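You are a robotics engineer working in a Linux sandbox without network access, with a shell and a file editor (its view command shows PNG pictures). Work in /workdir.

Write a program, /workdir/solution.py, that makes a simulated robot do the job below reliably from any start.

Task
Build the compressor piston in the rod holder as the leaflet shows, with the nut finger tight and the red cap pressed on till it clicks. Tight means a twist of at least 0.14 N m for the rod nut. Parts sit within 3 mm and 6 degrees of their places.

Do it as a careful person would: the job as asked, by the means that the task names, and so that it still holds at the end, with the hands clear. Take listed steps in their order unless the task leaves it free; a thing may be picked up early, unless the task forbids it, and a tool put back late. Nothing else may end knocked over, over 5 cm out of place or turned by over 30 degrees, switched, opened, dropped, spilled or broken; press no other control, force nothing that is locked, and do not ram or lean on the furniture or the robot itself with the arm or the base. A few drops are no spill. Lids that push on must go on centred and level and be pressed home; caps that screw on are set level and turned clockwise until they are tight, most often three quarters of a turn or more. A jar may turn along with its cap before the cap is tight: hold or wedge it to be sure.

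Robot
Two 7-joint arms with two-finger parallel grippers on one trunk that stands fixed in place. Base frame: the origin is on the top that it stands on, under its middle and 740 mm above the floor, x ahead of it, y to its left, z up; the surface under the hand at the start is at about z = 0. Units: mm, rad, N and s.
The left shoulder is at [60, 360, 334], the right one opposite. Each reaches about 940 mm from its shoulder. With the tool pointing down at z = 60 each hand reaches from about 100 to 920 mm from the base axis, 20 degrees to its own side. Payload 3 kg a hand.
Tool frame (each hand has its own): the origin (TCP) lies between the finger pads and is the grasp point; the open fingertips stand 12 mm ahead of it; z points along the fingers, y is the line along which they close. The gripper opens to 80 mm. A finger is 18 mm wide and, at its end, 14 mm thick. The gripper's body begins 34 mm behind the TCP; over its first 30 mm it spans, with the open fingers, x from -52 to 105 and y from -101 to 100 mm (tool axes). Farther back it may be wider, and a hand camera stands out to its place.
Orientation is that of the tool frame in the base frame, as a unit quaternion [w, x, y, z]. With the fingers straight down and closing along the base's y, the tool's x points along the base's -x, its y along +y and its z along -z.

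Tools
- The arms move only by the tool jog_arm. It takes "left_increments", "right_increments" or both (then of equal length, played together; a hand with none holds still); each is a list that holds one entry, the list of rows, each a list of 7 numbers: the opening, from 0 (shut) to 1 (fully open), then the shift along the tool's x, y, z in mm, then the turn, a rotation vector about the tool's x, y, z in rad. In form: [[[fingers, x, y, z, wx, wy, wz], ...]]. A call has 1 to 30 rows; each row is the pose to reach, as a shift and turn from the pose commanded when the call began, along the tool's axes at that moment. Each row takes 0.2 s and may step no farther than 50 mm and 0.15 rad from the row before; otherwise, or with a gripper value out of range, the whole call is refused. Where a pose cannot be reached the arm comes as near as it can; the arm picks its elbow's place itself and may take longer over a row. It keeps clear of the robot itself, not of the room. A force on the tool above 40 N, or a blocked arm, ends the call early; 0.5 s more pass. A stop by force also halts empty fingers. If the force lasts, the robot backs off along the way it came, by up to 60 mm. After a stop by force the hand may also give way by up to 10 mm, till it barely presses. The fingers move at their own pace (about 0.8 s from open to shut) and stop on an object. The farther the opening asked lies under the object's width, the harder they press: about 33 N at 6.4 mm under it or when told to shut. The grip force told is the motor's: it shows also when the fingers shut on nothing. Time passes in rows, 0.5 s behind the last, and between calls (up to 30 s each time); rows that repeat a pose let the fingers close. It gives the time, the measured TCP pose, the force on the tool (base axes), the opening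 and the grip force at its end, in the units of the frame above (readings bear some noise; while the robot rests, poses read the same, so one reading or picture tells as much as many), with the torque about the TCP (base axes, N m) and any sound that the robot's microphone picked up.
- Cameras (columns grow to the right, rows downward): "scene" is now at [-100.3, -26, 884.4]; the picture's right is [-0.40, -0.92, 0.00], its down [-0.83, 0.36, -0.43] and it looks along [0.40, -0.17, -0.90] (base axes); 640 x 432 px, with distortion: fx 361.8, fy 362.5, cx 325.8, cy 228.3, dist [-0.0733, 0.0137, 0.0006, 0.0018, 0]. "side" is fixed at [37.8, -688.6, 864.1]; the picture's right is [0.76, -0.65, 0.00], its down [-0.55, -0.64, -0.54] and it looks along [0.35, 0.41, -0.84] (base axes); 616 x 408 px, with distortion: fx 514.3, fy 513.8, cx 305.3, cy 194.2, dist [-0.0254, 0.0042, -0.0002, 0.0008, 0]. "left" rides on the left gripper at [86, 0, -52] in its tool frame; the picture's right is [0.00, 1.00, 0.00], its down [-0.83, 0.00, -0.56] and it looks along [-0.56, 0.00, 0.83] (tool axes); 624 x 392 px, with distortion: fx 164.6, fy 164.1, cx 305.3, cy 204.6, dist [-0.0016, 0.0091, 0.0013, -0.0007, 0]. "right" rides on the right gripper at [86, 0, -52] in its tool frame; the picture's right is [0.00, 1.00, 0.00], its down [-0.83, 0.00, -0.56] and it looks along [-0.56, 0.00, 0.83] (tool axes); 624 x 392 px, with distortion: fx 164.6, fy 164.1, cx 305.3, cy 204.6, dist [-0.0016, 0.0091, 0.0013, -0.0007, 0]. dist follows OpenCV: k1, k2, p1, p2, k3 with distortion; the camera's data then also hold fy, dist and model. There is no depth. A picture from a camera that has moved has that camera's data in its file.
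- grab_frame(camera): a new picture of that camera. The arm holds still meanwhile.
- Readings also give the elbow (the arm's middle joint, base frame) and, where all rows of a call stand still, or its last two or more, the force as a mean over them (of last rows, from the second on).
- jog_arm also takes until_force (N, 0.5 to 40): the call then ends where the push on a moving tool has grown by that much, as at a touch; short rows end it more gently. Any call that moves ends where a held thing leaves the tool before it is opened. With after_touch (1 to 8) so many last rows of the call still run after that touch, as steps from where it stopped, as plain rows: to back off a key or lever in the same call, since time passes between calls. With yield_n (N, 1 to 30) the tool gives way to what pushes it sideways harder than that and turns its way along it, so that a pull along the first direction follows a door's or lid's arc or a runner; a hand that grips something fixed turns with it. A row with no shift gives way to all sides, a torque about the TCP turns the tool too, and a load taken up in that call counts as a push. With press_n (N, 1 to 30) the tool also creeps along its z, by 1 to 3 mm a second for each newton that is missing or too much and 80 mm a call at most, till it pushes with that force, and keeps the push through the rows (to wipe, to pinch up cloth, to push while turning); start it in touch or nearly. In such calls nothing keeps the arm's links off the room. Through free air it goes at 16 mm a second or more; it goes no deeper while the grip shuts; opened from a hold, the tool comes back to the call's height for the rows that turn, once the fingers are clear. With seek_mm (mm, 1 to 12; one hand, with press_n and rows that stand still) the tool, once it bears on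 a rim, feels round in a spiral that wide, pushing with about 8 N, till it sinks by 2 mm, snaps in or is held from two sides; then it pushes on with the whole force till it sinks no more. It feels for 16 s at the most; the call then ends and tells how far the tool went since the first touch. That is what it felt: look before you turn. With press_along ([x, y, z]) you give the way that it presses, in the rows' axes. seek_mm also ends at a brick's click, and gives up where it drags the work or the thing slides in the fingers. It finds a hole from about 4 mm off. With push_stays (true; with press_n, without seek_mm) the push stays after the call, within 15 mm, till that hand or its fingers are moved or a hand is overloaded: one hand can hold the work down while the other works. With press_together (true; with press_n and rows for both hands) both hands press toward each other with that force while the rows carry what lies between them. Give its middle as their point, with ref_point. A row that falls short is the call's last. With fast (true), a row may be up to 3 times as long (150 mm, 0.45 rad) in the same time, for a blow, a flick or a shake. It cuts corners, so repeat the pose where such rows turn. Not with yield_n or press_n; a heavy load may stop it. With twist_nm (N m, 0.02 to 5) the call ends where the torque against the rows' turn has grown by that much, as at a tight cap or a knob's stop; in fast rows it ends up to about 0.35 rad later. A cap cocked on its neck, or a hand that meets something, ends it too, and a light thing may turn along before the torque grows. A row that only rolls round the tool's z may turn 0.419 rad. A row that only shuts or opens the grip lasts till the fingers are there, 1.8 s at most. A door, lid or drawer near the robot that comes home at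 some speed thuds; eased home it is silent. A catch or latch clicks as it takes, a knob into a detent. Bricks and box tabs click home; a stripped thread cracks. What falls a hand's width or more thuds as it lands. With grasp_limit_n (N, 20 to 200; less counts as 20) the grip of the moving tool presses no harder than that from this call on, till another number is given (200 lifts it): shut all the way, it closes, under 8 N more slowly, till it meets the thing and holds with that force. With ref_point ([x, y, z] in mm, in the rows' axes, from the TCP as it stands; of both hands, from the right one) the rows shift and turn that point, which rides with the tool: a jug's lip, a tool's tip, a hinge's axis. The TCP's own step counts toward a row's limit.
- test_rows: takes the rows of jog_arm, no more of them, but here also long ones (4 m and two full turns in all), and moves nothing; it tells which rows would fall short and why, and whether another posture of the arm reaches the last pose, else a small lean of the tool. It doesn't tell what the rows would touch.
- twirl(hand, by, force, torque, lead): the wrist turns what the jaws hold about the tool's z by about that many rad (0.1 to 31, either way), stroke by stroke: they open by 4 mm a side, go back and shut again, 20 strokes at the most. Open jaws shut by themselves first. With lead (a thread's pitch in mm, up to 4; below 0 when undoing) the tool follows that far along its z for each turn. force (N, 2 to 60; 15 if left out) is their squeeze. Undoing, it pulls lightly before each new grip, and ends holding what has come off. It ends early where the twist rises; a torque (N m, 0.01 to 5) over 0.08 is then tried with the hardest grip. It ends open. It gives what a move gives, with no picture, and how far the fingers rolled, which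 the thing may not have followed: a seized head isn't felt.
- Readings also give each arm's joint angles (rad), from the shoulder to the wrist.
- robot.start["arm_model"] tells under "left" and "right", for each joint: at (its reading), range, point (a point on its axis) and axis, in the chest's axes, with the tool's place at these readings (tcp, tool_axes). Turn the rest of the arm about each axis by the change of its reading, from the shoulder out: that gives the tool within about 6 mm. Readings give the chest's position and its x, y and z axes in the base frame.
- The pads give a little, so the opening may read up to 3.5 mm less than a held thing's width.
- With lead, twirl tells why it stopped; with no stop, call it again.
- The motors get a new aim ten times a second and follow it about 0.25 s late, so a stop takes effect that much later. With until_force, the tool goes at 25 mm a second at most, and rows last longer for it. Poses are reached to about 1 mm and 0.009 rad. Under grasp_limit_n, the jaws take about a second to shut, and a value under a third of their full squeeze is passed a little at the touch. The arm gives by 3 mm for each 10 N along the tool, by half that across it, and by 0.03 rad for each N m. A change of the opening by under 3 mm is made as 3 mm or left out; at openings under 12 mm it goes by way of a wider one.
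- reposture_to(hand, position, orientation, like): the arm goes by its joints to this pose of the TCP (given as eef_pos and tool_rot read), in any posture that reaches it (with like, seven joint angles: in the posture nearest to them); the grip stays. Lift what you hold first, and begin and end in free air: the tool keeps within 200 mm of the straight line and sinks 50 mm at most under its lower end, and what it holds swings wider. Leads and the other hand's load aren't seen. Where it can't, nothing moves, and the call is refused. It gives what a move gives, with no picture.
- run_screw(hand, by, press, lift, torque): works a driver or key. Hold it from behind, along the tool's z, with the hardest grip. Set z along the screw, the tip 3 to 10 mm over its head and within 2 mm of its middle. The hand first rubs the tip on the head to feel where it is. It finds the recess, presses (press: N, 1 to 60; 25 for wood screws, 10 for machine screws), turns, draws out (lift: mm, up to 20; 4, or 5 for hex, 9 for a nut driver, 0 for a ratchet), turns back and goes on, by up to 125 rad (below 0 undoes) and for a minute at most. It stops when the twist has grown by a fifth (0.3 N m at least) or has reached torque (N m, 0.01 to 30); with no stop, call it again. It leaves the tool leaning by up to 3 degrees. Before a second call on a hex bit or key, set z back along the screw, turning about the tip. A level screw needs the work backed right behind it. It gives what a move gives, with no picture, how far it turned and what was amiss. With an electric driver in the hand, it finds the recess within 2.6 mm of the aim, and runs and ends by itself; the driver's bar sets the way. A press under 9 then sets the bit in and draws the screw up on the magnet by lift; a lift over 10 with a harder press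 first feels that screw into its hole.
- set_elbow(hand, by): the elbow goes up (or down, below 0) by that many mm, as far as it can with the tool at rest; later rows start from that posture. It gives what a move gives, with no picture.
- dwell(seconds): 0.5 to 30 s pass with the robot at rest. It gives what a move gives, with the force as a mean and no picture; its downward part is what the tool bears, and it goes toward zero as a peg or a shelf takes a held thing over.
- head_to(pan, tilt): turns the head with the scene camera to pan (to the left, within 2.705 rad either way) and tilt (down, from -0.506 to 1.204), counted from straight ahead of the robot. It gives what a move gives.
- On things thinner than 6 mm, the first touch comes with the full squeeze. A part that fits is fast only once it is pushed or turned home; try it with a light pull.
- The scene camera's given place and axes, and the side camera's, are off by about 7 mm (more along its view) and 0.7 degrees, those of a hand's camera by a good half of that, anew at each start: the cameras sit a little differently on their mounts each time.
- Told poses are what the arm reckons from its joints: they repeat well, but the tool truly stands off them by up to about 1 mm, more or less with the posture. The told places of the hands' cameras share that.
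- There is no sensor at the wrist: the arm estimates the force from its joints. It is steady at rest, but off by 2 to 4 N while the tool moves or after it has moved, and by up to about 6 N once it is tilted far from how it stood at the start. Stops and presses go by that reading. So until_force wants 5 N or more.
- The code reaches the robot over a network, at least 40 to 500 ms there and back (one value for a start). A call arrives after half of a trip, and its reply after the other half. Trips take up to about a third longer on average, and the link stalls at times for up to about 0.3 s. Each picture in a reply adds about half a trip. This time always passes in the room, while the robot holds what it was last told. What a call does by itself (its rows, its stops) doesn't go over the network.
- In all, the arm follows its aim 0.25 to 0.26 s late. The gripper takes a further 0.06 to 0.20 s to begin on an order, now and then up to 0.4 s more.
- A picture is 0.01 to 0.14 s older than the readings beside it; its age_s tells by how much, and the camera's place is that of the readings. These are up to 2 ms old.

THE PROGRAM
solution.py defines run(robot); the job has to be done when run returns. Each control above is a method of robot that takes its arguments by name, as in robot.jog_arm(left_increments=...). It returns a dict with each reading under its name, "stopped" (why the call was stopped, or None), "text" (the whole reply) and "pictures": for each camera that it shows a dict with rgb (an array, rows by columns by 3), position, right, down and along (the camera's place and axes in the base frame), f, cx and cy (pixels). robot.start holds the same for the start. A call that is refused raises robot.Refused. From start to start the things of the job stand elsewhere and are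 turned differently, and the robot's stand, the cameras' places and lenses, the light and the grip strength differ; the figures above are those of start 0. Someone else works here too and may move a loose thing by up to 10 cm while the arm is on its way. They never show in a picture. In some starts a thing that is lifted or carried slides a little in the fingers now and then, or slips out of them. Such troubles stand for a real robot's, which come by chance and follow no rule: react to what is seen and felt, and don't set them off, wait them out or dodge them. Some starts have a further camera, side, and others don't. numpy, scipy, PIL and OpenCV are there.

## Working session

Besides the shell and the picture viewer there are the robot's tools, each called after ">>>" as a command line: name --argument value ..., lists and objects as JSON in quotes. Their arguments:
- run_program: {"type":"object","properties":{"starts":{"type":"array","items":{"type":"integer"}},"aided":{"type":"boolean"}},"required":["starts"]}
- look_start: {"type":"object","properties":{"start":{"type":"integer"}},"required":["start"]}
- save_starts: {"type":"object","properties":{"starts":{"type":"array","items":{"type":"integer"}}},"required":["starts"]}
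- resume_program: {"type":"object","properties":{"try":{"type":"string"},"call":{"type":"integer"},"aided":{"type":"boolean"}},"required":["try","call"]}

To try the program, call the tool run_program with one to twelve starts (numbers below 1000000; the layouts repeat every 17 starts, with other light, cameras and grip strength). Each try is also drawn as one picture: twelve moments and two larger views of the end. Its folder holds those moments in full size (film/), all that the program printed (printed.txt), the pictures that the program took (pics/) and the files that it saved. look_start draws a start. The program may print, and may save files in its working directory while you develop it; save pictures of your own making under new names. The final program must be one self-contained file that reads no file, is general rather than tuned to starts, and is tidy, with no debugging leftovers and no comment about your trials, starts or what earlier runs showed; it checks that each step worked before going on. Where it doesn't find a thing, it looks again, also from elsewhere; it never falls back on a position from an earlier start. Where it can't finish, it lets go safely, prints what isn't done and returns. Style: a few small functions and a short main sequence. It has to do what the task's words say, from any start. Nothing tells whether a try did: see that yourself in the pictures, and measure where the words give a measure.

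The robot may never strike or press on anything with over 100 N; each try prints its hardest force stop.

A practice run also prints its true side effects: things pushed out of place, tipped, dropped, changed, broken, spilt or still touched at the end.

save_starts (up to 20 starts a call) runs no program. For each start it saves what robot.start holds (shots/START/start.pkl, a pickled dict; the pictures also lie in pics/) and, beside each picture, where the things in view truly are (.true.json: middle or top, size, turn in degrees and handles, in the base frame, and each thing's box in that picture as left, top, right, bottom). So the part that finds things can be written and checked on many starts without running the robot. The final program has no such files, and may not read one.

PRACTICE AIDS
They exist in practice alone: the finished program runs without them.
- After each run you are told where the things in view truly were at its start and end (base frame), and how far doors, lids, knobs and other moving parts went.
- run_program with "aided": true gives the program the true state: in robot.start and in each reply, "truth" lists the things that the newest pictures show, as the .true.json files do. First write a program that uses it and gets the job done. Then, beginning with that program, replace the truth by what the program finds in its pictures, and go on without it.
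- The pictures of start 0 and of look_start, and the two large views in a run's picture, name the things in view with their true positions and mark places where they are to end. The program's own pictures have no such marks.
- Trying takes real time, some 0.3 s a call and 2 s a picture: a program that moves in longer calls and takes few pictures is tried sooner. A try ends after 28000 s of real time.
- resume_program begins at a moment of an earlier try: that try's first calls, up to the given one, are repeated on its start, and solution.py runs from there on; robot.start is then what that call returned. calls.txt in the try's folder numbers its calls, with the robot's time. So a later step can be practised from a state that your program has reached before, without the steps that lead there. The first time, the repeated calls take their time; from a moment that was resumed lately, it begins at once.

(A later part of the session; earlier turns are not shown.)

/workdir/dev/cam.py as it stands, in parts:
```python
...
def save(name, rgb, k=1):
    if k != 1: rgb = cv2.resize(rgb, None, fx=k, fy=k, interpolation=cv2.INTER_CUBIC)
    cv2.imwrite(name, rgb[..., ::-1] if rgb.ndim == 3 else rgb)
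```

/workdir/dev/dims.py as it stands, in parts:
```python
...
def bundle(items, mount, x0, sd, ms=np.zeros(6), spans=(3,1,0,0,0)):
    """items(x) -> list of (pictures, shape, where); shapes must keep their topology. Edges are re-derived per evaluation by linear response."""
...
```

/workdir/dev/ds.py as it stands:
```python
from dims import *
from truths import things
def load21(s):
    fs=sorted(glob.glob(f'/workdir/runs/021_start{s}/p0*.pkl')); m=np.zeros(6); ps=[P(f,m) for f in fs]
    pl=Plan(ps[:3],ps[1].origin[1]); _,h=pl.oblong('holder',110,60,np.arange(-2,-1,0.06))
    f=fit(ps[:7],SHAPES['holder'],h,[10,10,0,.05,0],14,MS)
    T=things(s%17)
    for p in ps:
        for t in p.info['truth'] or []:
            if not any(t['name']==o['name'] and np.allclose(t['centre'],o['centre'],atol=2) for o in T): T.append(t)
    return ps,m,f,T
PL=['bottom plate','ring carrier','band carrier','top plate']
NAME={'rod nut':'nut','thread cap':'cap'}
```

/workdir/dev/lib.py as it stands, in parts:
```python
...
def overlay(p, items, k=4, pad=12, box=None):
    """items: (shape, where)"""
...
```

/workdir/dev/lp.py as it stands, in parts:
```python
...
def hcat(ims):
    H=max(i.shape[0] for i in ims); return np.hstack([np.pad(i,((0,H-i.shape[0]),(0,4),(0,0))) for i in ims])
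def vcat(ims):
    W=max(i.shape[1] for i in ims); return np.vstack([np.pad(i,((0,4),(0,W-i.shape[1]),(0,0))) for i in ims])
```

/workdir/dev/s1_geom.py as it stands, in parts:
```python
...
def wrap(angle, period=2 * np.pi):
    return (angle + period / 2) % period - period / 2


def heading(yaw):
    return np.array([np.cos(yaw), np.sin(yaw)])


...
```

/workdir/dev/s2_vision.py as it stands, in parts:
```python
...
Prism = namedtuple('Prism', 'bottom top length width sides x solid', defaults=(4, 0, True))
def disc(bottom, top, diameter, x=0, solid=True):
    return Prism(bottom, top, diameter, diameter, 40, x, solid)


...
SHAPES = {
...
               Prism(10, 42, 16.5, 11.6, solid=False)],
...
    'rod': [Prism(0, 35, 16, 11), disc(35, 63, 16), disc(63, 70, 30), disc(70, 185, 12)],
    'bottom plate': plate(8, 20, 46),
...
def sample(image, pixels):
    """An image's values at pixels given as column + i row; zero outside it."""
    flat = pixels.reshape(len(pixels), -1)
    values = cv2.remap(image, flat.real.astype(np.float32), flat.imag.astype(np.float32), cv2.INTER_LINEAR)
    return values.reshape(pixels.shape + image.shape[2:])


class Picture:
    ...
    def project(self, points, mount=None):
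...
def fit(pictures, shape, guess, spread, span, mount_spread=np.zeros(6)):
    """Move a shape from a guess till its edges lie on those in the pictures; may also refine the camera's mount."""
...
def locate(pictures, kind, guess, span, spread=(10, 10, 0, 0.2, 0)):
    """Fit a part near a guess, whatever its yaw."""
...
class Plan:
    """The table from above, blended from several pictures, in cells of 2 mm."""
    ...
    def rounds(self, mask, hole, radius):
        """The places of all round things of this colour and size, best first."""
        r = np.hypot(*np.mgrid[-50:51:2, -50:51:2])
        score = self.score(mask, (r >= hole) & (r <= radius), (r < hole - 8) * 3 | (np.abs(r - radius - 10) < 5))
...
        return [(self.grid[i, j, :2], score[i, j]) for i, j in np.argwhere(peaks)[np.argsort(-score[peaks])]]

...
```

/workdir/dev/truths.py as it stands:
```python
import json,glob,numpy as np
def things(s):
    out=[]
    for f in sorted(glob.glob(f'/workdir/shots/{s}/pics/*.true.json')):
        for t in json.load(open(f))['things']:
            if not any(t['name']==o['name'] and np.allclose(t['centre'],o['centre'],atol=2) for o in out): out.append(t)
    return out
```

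View /workdir/v/a.png

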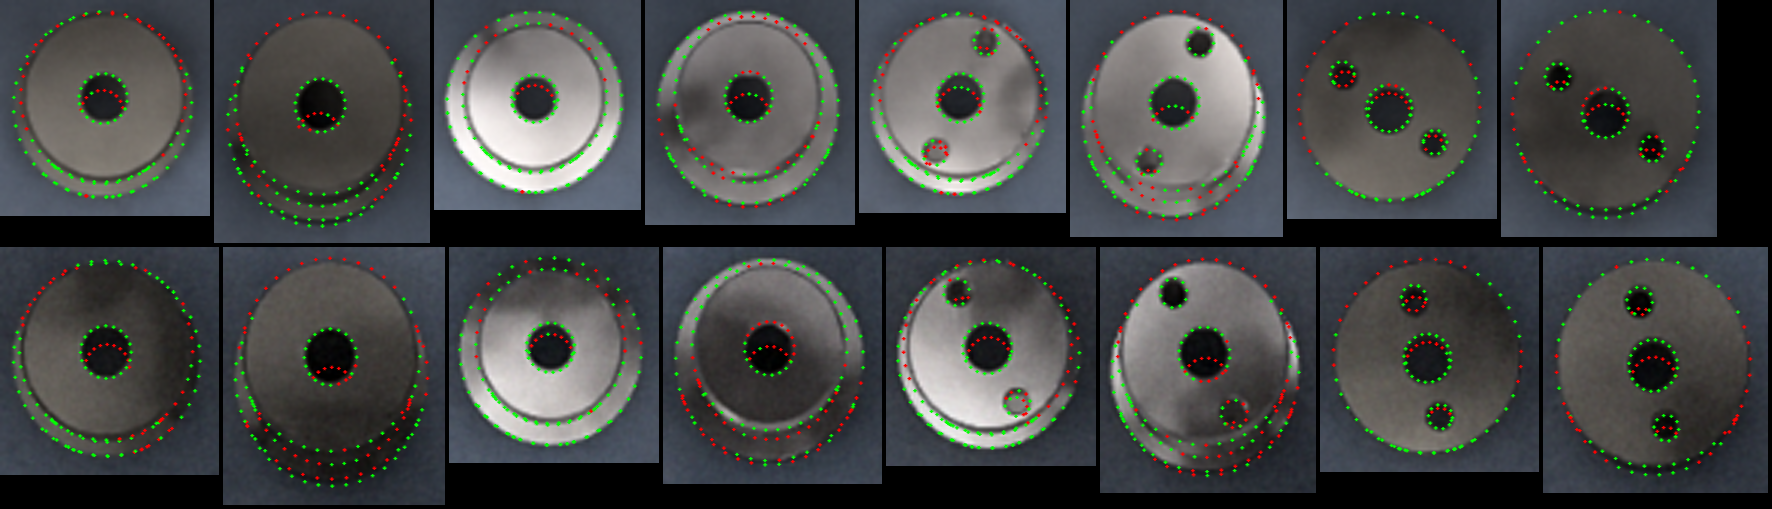

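```bash
cd /workdir; cat > /tmp/t.py <<'E'
from ds import *
from collections import defaultdict
def looks(p, place):
    patch=np.stack(np.meshgrid(*(np.arange(-13,14)+c for c in place),14.),-1).reshape(-1,1,3)
    def light(pts): return sample(p.colours,p.project(pts))[...,0]
    ring=np.c_[heading(np.arange(36)*np.pi/18).T,np.zeros(36)]
    bore=patch[light(patch+4*ring[::4]).mean(1).argmin()]
    r=light(bore+17*ring[None])[0]
    return r
S=defaultdict(list)
for d in sorted(glob.glob('runs/019_*')+glob.glob('runs/02[01]_*')):
    s=int(d[-2:]); fs=sorted(glob.glob(d+'/p0*.pkl')); m=np.zeros(6); ps=[P(f,m) for f in (fs[:3] if s>33 else fs[2:5])]
    pl=Plan(ps,ps[1].origin[1]); T=[t for t in things(s%17) if t['name'] in PL]
    for xy,v in pl.rounds('plate',9,25):
        t=min(T,key=lambda t:np.hypot(*(xy-t['centre'][:2]))); k=t['name'] if np.hypot(*(xy-t['centre'][:2]))<20 else 'ring carrier'
        near=sorted(ps,key=lambda p:np.hypot(*(p.origin[:2]-xy)))
        R=np.array([looks(p,xy) for p in near]); face=np.median(R,1); D=face[:,None]-R
        pair=np.minimum(D[:,:18],D[:,18:])
        S[k].append([face.max(),face.mean(),face[:2].max(),pair.mean(0).max(),pair[:2].mean(0).max(),pair.max()])
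for k,v in S.items(): v=np.array(v); print(f'{k:13s}',len(v),'min',v.min(0),'max',v.max(0))
E
dev/py /tmp/t.py
```

```text
ring carrier  67 min [ 0.34  0.28  0.34 -0.03 -0.03 -0.01] max [1.08 1.01 1.03 0.   0.01 0.04]
band carrier  22 min [0.7  0.56 0.7  0.03 0.21 0.31] max [0.98 0.92 0.98 0.68 0.52 0.99]
bottom plate  22 min [ 0.25  0.18  0.16 -0.02 -0.02 -0.  ] max [0.63 0.39 0.52 0.   0.01 0.01]
top plate     22 min [0.18 0.1  0.18 0.31 0.33 0.34] max [0.57 0.46 0.57 1.17 1.17 1.25]
```

```bash
cd /workdir; cat > /tmp/t.py <<'E'
from ds import *
from collections import defaultdict
D=defaultdict(list); ims=[]
def pl_(x,holes): return [disc(0,x[0],x[1]),disc(x[0],x[2],x[3]),disc(0,x[2],x[4],0,False)]+[disc(0.1,x[2],x[5],c,False) for c in (-17,17) if holes]
ring=lambda x:[disc(0,x[0],x[1]),disc(0,x[0],x[2],0,False)]
MK={'bottom plate':(lambda x:pl_(x,0),[8,54,20,46,13.5]),'ring carrier':(lambda x:pl_(x,0),[5,54,13.5,42,13.5]),'band carrier':(lambda x:pl_(x,1),[5,54,17,46,13.5,7]),
 'top plate':(lambda x:ring(x)+[disc(0,x[0],x[3],c,False) for c in (-17,17)],[10,54,13.5,7]),'rider band':(ring,[12,56,47]),'scraper ring':(ring,[8,56,43.5]),'sealing ring':(ring,[8,56,43.5]),'cap':(lambda x:[disc(0,x[0],x[1])],[14,19]),
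 'nut':(lambda x:[Prism(0,x[0],x[1],x[1],6),disc(0,x[0],x[2],0,False)],[12,19,12])}
for s in (34,35,41,42,50):
    ps,m,f,T=load21(s)
    for t in T:
        k=NAME.get(t['name'],t['name'])
        if k not in MK: continue
        xy=np.array(t['centre'][:2]); near=[p for p in ps[9:] if np.hypot(*(p.origin[:2]-xy))<100 and p.origin[2]<200 and np.hypot(*(p.info['p'][:2]-xy))<45]
        if not near: continue
        r=locate(near,k,np.r_[xy+[2,-2],0,0,0],8); mk,x0=MK[k]
        if k not in PL:
            print(s,k,'share %.2f'%r.share,r.where[:2]-xy, wrap(np.degrees(r.where[3])-t['yaw'],60).round(1) if k=='nut' else '', 'empty %.2f'%max(locate(near,k,np.r_[xy+d,0,0,0],8).share for d in ([0,-75],[0,75])))
            if s in(35,42,50): ims.append(overlay(near[0],[(SHAPES[k],r.where)],k=3,pad=5))
        x=bundle(lambda x:[(near,mk(x[2:]),[x[0],x[1],0,r.where[3],0])],m,np.r_[r.where[:2],x0],[2,2]+[1.5]*len(x0),spans=(0,0,0)); D[k].append(x[2:])
    rod=np.array(T[0]['centre'][:2]); a=np.radians(T[0]['yaw']); R=ps[7:8]
    rs=lambda x:[Prism(0,x[3],x[4],x[5],x=x[6]),disc(x[3],x[7],x[8])]
    x=bundle(lambda x:[(R+ps[:3],rs(x),[x[0],x[1],0,x[2],0])],m,[*rod,a,8,158,64,55,36,31],[.3,.3,.05]+[2]*6,spans=(2,1,0)); D['rack'].append(x[3:])
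    sh=SHAPES['rack']+[disc(36,73,16),disc(73,80,30),disc(80,195,12),disc(16,31,6,50),disc(16,31,6,80),disc(18,22,24,112)]
    r=fit(R,sh,np.r_[rod+[2,2],0,a+.02,0],[5,5,0,.05,0],4); print(s,'rack',r.share.round(2),r.where[:2]-rod,np.degrees(r.where[3]-a).round(1))
    if s in (35,42): ims.append(overlay(R[0],[(sh,r.where)],k=3,pad=5))
for k,v in D.items(): print(k,len(v),np.median(v,0),np.std(v,0))
save('v/a.png',vcat([hcat(ims[i:i+7]) for i in range(0,len(ims),7)]))
E
dev/py /tmp/t.py
```

```text
34 scraper ring share 0.71 [0.03 0.52]  empty 0.29
34 rider band share 0.74 [ 0.31 -0.4 ]  empty 0.43
34 rack 0.47 [-1.07 -0.54] 0.5
35 rider band share 0.69 [0.03 0.84]  empty 0.12
35 scraper ring share 0.71 [-0.03 -0.38]  empty 0.18
35 sealing ring share 0.62 [0.4  0.37]  empty 0.09
35 nut share 0.60 [-0.07  1.38] -0.6 empty 0.19
35 rack 0.47 [-0.58 -0.3 ] -0.2
41 scraper ring share 0.72 [ 0.48 -0.65]  empty 0.08
41 sealing ring share 0.60 [-0.4   0.03]  empty 0.09
41 rider band share 0.69 [-0.2  -0.21]  empty 0.09
41 rack 0.44 [ 0.24 -1.08] -0.3
42 rack 0.44 [-0.45 -0.53] 0.9
50 rider band share 0.69 [-0.45 -0.05]  empty 0.08
50 scraper ring share 0.78 [-0.25 -0.5 ]  empty 0.09
50 sealing ring share 0.53 [-0.24 -0.26]  empty 0.13
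50 cap share 0.83 [-0.95 -0.56]  empty 0.24
50 rack 0.44 [-0.52 -0.86] -0.0
bottom plate 4 [ 5.85 54.46 19.09 45.79 12.71] [1.93 0.77 1.28 0.79 0.23]
ring carrier 11 [ 5.5  53.85 12.1  41.92 12.47] [1.13 0.24 0.85 0.27 0.31]
scraper ring 4 [ 0.66 58.41 44.79] [0.24 0.38 0.1 ]
band carrier 4 [ 5.28 53.8  16.2  45.21 12.55  6.82] [0.68 0.58 0.64 0.39 0.28 0.28]
rider band 4 [11.47 55.62 47.43] [0.34 0.35 0.06]
top plate 4 [ 7.57 53.86 13.81  7.68] [1.2  0.53 0.34 0.3 ]
rack 5 [  6.99 164.35  63.09  52.2   34.4   31.57] [0.76 0.49 0.71 0.43 3.04 0.93]
sealing ring 3 [ 9.06 55.78 43.05] [0.45 0.18 0.22]
nut 1 [11.39 18.54 12.71] [0. 0. 0.]
cap 1 [ 5.83 19.65] [0. 0.]
```

View /workdir/v/a.png

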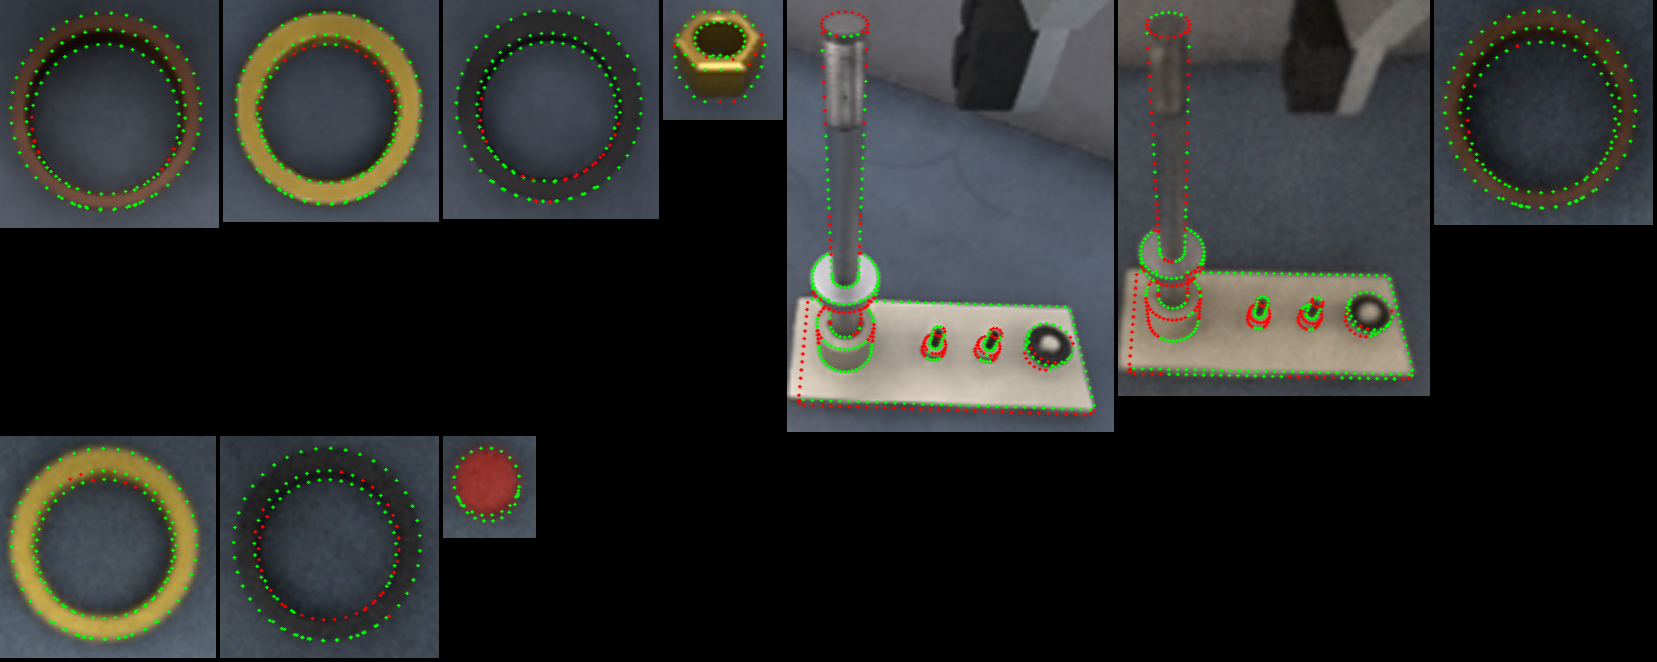

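```bash
cd /workdir; ls; ls dev; wc -l dev/s*.py; cat dev/s1_geom.py
```

```text
dev
pics
runs
shots
solution.py
start0
v
base.py
cam.py
dims.py
ds.py
e1.py
e2.py
e2lib.py
e3.py
e3lib.py
fake.py
kin.py
lib.py
log.py
lp.py
py
s1_geom.py
s2_vision.py
s3_motion.py
shim.py
surv.py
truths.py
x1.py
x2.py
   65 dev/s1_geom.py
  228 dev/s2_vision.py
  178 dev/s3_motion.py
   39 dev/shim.py
    9 dev/surv.py
  519 total
"""Builds the compressor piston in its rod holder, with one arm and that arm's camera.

Lengths are mm and angles rad, in the base frame unless said otherwise. A pose is
(x, y, z, yaw, lean): the tool's place, and its wrist leaning by `lean` toward `yaw`.
Discs are held at a slant, so that the rod can pass through them and clear the hand.
"""
from collections import namedtuple

import cv2
import numpy as np
from scipy.optimize import least_squares
from scipy.spatial.transform import Rotation


class Trouble(Exception):
    """A step could not be done."""


# ---------------------------------------------------------------- geometry

def turn(axis, angle):
    """Rotation matrices about the x, y or z axis (0, 1, 2)."""
    angle = np.asarray(angle, float)
    i, j = (axis + 1) % 3, (axis + 2) % 3
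    matrix = np.zeros(angle.shape + (3, 3))
    matrix[..., axis, axis] = 1
    matrix[..., i, i] = matrix[..., j, j] = np.cos(angle)
    matrix[..., j, i], matrix[..., i, j] = np.sin(angle), -np.sin(angle)
    return matrix


def attitude(yaw, lean):
    return turn(2, yaw) @ turn(1, np.asarray(lean) + np.pi)


def wrap(angle, period=2 * np.pi):
    return (angle + period / 2) % period - period / 2


def heading(yaw):
    return np.array([np.cos(yaw), np.sin(yaw)])


def pose_at(place, z, yaw, lean=0.0, point=(0, 0, 0)):
    """The pose that brings a point of the tool frame to a place and height."""
    return np.r_[np.r_[place[:2], z] - attitude(yaw, lean) @ point, yaw, lean]


def at_height(pose, z):
    pose = np.array(pose, float)
    pose[..., 2] = z
    return pose


# An obstacle is an upright prism on the table: a rectangle, grown by a radius.
Block = namedtuple('Block', 'x y top radius yaw half_length half_width', defaults=(0, 0, 0, 0))


def distance_to(block, points):
    local = (points - [block.x, block.y, block.top]) @ turn(2, block.yaw)
    beside = np.maximum(np.abs(local[..., :2]) - [block.half_length, block.half_width], 0)
    beside = np.maximum(np.linalg.norm(beside, axis=-1) - block.radius, 0)
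    return np.hypot(beside, np.maximum(local[..., 2], 0))
```

```bash
cd /workdir; cat dev/s2_vision.py
```

```text
# ---------------------------------------------------------------- the things

# A shape is a list of upright prisms, each solid or a hole. With 40 sides a prism is a cylinder.
Prism = namedtuple('Prism', 'bottom top length width sides x solid', defaults=(4, 0, True))


def disc(bottom, top, diameter, x=0, solid=True):
    return Prism(bottom, top, diameter, diameter, 40, x, solid)


def plate(flange, height, step, holes=False):
    bores = [disc(0, height, size, x, False) for size, x in ((13.5, 0), (7, -17), (7, 17))]
    return [disc(0, flange, 54), disc(flange, height, step), *bores[:3 if holes else 1]]


SHAPES = {
    'holder': [Prism(0, 8.5, 109, 60), Prism(8.5, 44, 60, 52), Prism(42, 44, 20.5, 15.6, solid=False),
               Prism(10, 42, 16.5, 11.6, solid=False)],
    'rack': [Prism(0, 8, 158, 64, x=55), disc(8, 36, 30), disc(8, 16, 12, 50), disc(8, 16, 12, 80), disc(8, 18, 20, 112)],
    'rod': [Prism(0, 35, 16, 11), disc(35, 63, 16), disc(63, 70, 30), disc(70, 185, 12)],
    'bottom plate': plate(8, 20, 46),
    'ring carrier': plate(5, 13.5, 42),
    'band carrier': plate(5, 17, 46, True),
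    'top plate': plate(10, 10, 54, True)[:1] + plate(10, 10, 54, True)[2:],
    'rider band': [disc(0, 12, 56), disc(0, 12, 47, solid=False)],
    'scraper ring': [disc(0, 8, 56), disc(0, 8, 43.5, solid=False)],
    'sealing ring': [disc(0, 8, 56), disc(0, 8, 43.5, solid=False)],
    'dowel pin': [disc(0, 21, 6)],
    'washer': [disc(0, 4, 24), disc(0, 4, 13, solid=False)],
    'nut': [Prism(0, 12, 19, 19, 6), disc(0, 12, 12, solid=False)],
    'cap': [disc(0, 14, 19)],
}


def is_inside(shape, points):
    filled = np.zeros(points.shape[:-1], bool)
    for p in shape:
        flat = (points[..., :2] - [p.x, 0]) / [p.length / 2, p.width / 2]
        reach = (flat @ heading(np.arange(p.sides) * 2 * np.pi / p.sides)).max(-1)
        within = (reach < (0.99 if p.solid else 1.01)) & (points[..., 2] > p.bottom) & (points[..., 2] < p.top)
        filled = filled | within if p.solid else filled & ~within
    return filled


def visible_edges(shape, eye):
    """Short pieces of the edges and outlines that can be seen from a point, in the shape's own frame."""
    pieces = []
    for p in shape:
        angles = (np.arange(p.sides + 1) - 0.5) * 2 * np.pi / p.sides
        rim = [p.x, 0] + heading(angles).T / np.cos(np.pi / p.sides) * [p.length / 2, p.width / 2]
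        levels = (p.bottom, p.top) if p.solid or p.bottom == 0 else (p.top,)
        lines = [(np.r_[a, z], np.r_[b, z]) for z in levels for a, b in zip(rim, rim[1:])]
        if p.sides == 40 and p.length < 28:
            lines = lines[::2 if p.length > 9 else 4]
        if p.solid:
            bearings = np.angle((rim - eye[:2]) @ [1, 1j] / (([p.x, 0] - eye[:2]) @ [1, 1j]))
            lines += [(np.r_[c, p.bottom], np.r_[c, p.top]) for c in rim[[bearings.argmin(), bearings.argmax()]]]
        for a, b in lines:
            ends = np.linspace(a, b, int(np.linalg.norm(b - a) / 5) + 2)
            pieces += zip(ends, ends[1:])
    pieces = np.array(pieces)
    middles = pieces.mean(1, keepdims=True)
    rays = (eye - middles) / np.linalg.norm(eye - middles, axis=-1, keepdims=True)
    return pieces[~is_inside(shape, middles + rays * np.geomspace(0.6, 150, 24)[:, None]).any(1)]


def placed(points, where):
    """Points of a shape whose foot is at (x, y, z), turned by a yaw and then pitched about the y axis."""
    return points @ (turn(1, where[4]) @ turn(2, where[3])).T + where[:3]


# ---------------------------------------------------------------- seeing

def sample(image, pixels):
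    """An image's values at pixels given as column + i row; zero outside it."""
    flat = pixels.reshape(len(pixels), -1)
    values = cv2.remap(image, flat.real.astype(np.float32), flat.imag.astype(np.float32), cv2.INTER_LINEAR)
    return values.reshape(pixels.shape + image.shape[2:])


class Picture:
    def __init__(self, data, mount):
        """`mount` is the camera's shift and turn from where it is told to be; it may be refined later."""
        self.data, self.mount = data, mount
        self.origin = np.array(data['position'], float)
        self.axes = np.array([data['right'], data['down'], data['along']], float)
        rgb = cv2.GaussianBlur(data['rgb'].astype(np.float32), (0, 0), 0.6)
        slopes = cv2.Scharr(rgb, -1, 1, 0, scale=1 / 32) + 1j * cv2.Scharr(rgb, -1, 0, 1, scale=1 / 32)
        edges = (slopes ** 2).sum(-1)
        edges /= cv2.dilate(np.abs(edges), np.ones((3, 3))) + 15
        self.edges = np.dstack([edges.real, edges.imag])
        colours = np.log(rgb + 8) @ np.float32([[1 / 3, 1, -0.5], [1 / 3, 0, 1], [1 / 3, -1, -0.5]])
        table = colours[..., 1] < np.percentile(colours[..., 1], 40)
        self.colours = colours - np.median(colours[table], 0)  # light, warm and green, compared with the table

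    def project(self, points, mount=None):
        mount = self.mount if mount is None else mount
        seen = ((points - self.origin) @ self.axes.T - mount[:3]) @ Rotation.from_rotvec(mount[3:]).as_matrix()
        spot = (seen[..., 0] + 1j * seen[..., 1]) / np.maximum(seen[..., 2], 1)
        k1, k2, p1, p2, k3 = self.data.get('dist', np.zeros(5))
        r2, skew = np.abs(spot) ** 2, p2 + 1j * p1
        spot = spot * (1 + r2 * (k1 + r2 * (k2 + r2 * k3))) + 2 * r2 * skew + spot ** 2 * np.conj(skew)
        column = self.data['cx'] + self.data['f'] * spot.real
        return column + 1j * (self.data['cy'] + self.data.get('fy', self.data['f']) * spot.imag)

    def edges_of(self, shape, where):
        return visible_edges(shape, (self.origin - where[:3]) @ turn(1, where[4]) @ turn(2, where[3]))

    def match(self, pieces, span):
        """Slide these edges by up to `span` pixels to where the picture shows them, then each one on its own.

        Gives the pixels found, the directions across them, their strengths, and the strengths before the own slides.
        """
        ends = self.project(pieces)
        spots, across = ends.mean(1)[:, None], 1j * np.exp(1j * np.angle(np.diff(ends)))

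        def strength(pixels):
            return (sample(self.edges, pixels) @ [1, 1j] * np.conj(across) ** 2).real

        steps = np.arange(-span, span + 1)
        shifts = (steps + 1j * steps[:, None]).ravel()
        spots = spots + shifts[strength(spots + shifts).sum(0).argmax()]
        profile = strength(spots + across * np.arange(-2, 3))
        peak = (profile[:, 1:4] * [0.8, 1, 0.8]).argmax(1)
        before, top, after = (profile[np.arange(len(peak)), peak + k] for k in range(3))
        offset = peak - 1 + np.clip((after - before) / np.maximum(4 * top - 2 * before - 2 * after, 0.01), -1, 1)
        return spots[:, 0] + across[:, 0] * offset, across[:, 0], np.clip(top, 0, 1), profile[:, 2]


Fit = namedtuple('Fit', 'where share score')


def judge(pictures, shape, where):
    """How well the pictures show a shape there: the share of its edges seen, and those seen less those missed."""
    seen = np.concatenate([p.match(placed(p.edges_of(shape, where), where), 0)[3] for p in pictures]).clip(0, 1)
    return Fit(where, seen.mean(), (seen - 0.3).sum())


def fit(pictures, shape, guess, spread, span, mount_spread=np.zeros(6)):
    """Move a shape from a guess till its edges lie on those in the pictures; may also refine the camera's mount."""
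    mount = pictures[0].mount
    start, spread = np.r_[guess, mount], np.r_[spread, mount_spread]
    scale, steps = np.diag(spread)[spread > 0], np.zeros((spread > 0).sum())
    where = start[:5]
    for slide in (span, min(span, 2), 0, 0):
        edges = [p.edges_of(shape, where) for p in pictures]
        found = [p.match(placed(e, where), slide) for p, e in zip(pictures, edges)]

        def misfit(steps):
            state = start + steps @ scale
            errors = [((p.project(placed(e.mean(1), state), state[5:]) - spots) / across).real * strength / 0.4
                      for p, e, (spots, across, strength, _) in zip(pictures, edges, found)]
            return np.concatenate(errors + [steps])

        steps = least_squares(misfit, steps, loss='soft_l1', xtol=1e-3).x
        where, mount[:] = np.split(start + steps @ scale, [5])
    return judge(pictures, shape, where)


SYMMETRY = {'band carrier': np.pi, 'top plate': np.pi, 'nut': np.pi / 3}  # parts whose yaw matters


def locate(pictures, kind, guess, span, spread=(10, 10, 0, 0.2, 0)):
    """Fit a part near a guess, whatever its yaw."""
    shape, spread = SHAPES[kind], np.array(spread) * [1, 1, 1, kind in SYMMETRY, 1]
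    best = fit(pictures, shape, guess, spread, span)
    if kind in SYMMETRY:
        turned = [judge(pictures, shape, best.where + [0, 0, 0, a, 0]) for a in np.arange(0, SYMMETRY[kind], 0.13)]
        best = fit(pictures, shape, max(turned, key=lambda f: f.score).where, spread, 1)
    return best


def ramp(values, low, high):
    return np.clip((values - low) / (high - low), 0, 1)


class Plan:
    """The table from above, blended from several pictures, in cells of 2 mm."""

    def __init__(self, pictures, middle, half_width=620):
        self.grid = np.stack(np.meshgrid(np.arange(0, 680, 2), middle + np.arange(-half_width, half_width, 2), 6,
                                         indexing='ij'), -1)[:, :, 0]
        total, weights = 0, 1e-9
        for picture in pictures:
            pixels = picture.project(self.grid)
            weight = sample(np.ones_like(picture.colours), pixels)
            weight /= 1 + (np.linalg.norm(self.grid[..., :2] - picture.origin[:2], axis=-1, keepdims=True) / 100) ** 4
            total, weights = total + weight * sample(picture.colours, pixels), weights + weight
        light, warm, green = np.moveaxis(total / weights, -1, 0).astype(np.float32)
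        usual = cv2.medianBlur(np.uint8(np.clip(128 + 100 * light, 0, 255)), 71) / np.float32(100) - 1.28
        light = light - np.clip(usual, -0.35, 0.25)
        self.bare = 1 - ramp(np.linalg.norm([light / 0.35, warm / 0.25, green / 0.15], axis=0), 0.45, 1)
        grey = (1 - self.bare) * ramp(warm, 0.6, 0.45) * ramp(np.abs(green), 0.1, 0.06)
        yellow = ramp(warm, 0.3, 0.55) * ramp(green, 0.02, 0.08)
        self.masks = {
            'holder': ramp(green, 0.06, 0.14) * ramp(warm, 0.45, 0.3),
            'cream': ramp(light, 0, 0.2) * ramp(warm, 0.12, 0.22) * ramp(warm, 0.75, 0.6),
            'plate': grey, 'nut': yellow, 'scraper ring': yellow,
            'cap': ramp(green, -0.12, -0.22),
            'rider band': ramp(warm, 0.2, 0.35) * ramp(green, 0.03, -0.02) * ramp(light, 0.2, 0),
            'sealing ring': ramp(light, -0.15, -0.4) * ramp(warm, 0.3, 0.2)}

    def score(self, mask, inside, outside):
        """For each cell, how well the mask fills one footprint round it and bare table another."""
        filled, bare = (cv2.filter2D(image, -1, np.float32(kernel / kernel.sum()), borderType=cv2.BORDER_CONSTANT)
                        for image, kernel in ((self.masks[mask], inside), (self.bare, outside)))
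        return filled * bare

    def rounds(self, mask, hole, radius):
        """The places of all round things of this colour and size, best first."""
        r = np.hypot(*np.mgrid[-50:51:2, -50:51:2])
        score = self.score(mask, (r >= hole) & (r <= radius), (r < hole - 8) * 3 | (np.abs(r - radius - 10) < 5))
        peaks = (score == cv2.dilate(score, np.ones((17, 17)))) & (score > 0.7)
        return [(self.grid[i, j, :2], score[i, j]) for i, j in np.argwhere(peaks)[np.argsort(-score[peaks])]]

    def oblong(self, mask, length, width, yaws, open_behind=False):
        """The best place and yaw for a rectangle of this colour, and its score."""
        reach, best = int(length / 4 + 20), (0, None)
        cells = np.moveaxis(np.mgrid[-reach:reach + 1, -reach:reach + 1], 0, -1) * 2.0
        for yaw in yaws:
            along, across = np.moveaxis(cells @ turn(2, yaw)[:2, :2], -1, 0)
            beyond = np.maximum(np.abs(along) - length / 2, np.abs(across) - width / 2)
            score = self.score(mask, beyond < 0, (beyond > 2) & (beyond < 16) & (across < (0 if open_behind else width)))
            if score.max() > best[0]:
                best = score.max(), np.r_[self.grid.reshape(-1, 3)[score.argmax(), :2], 0, yaw, 0]
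        return best
```

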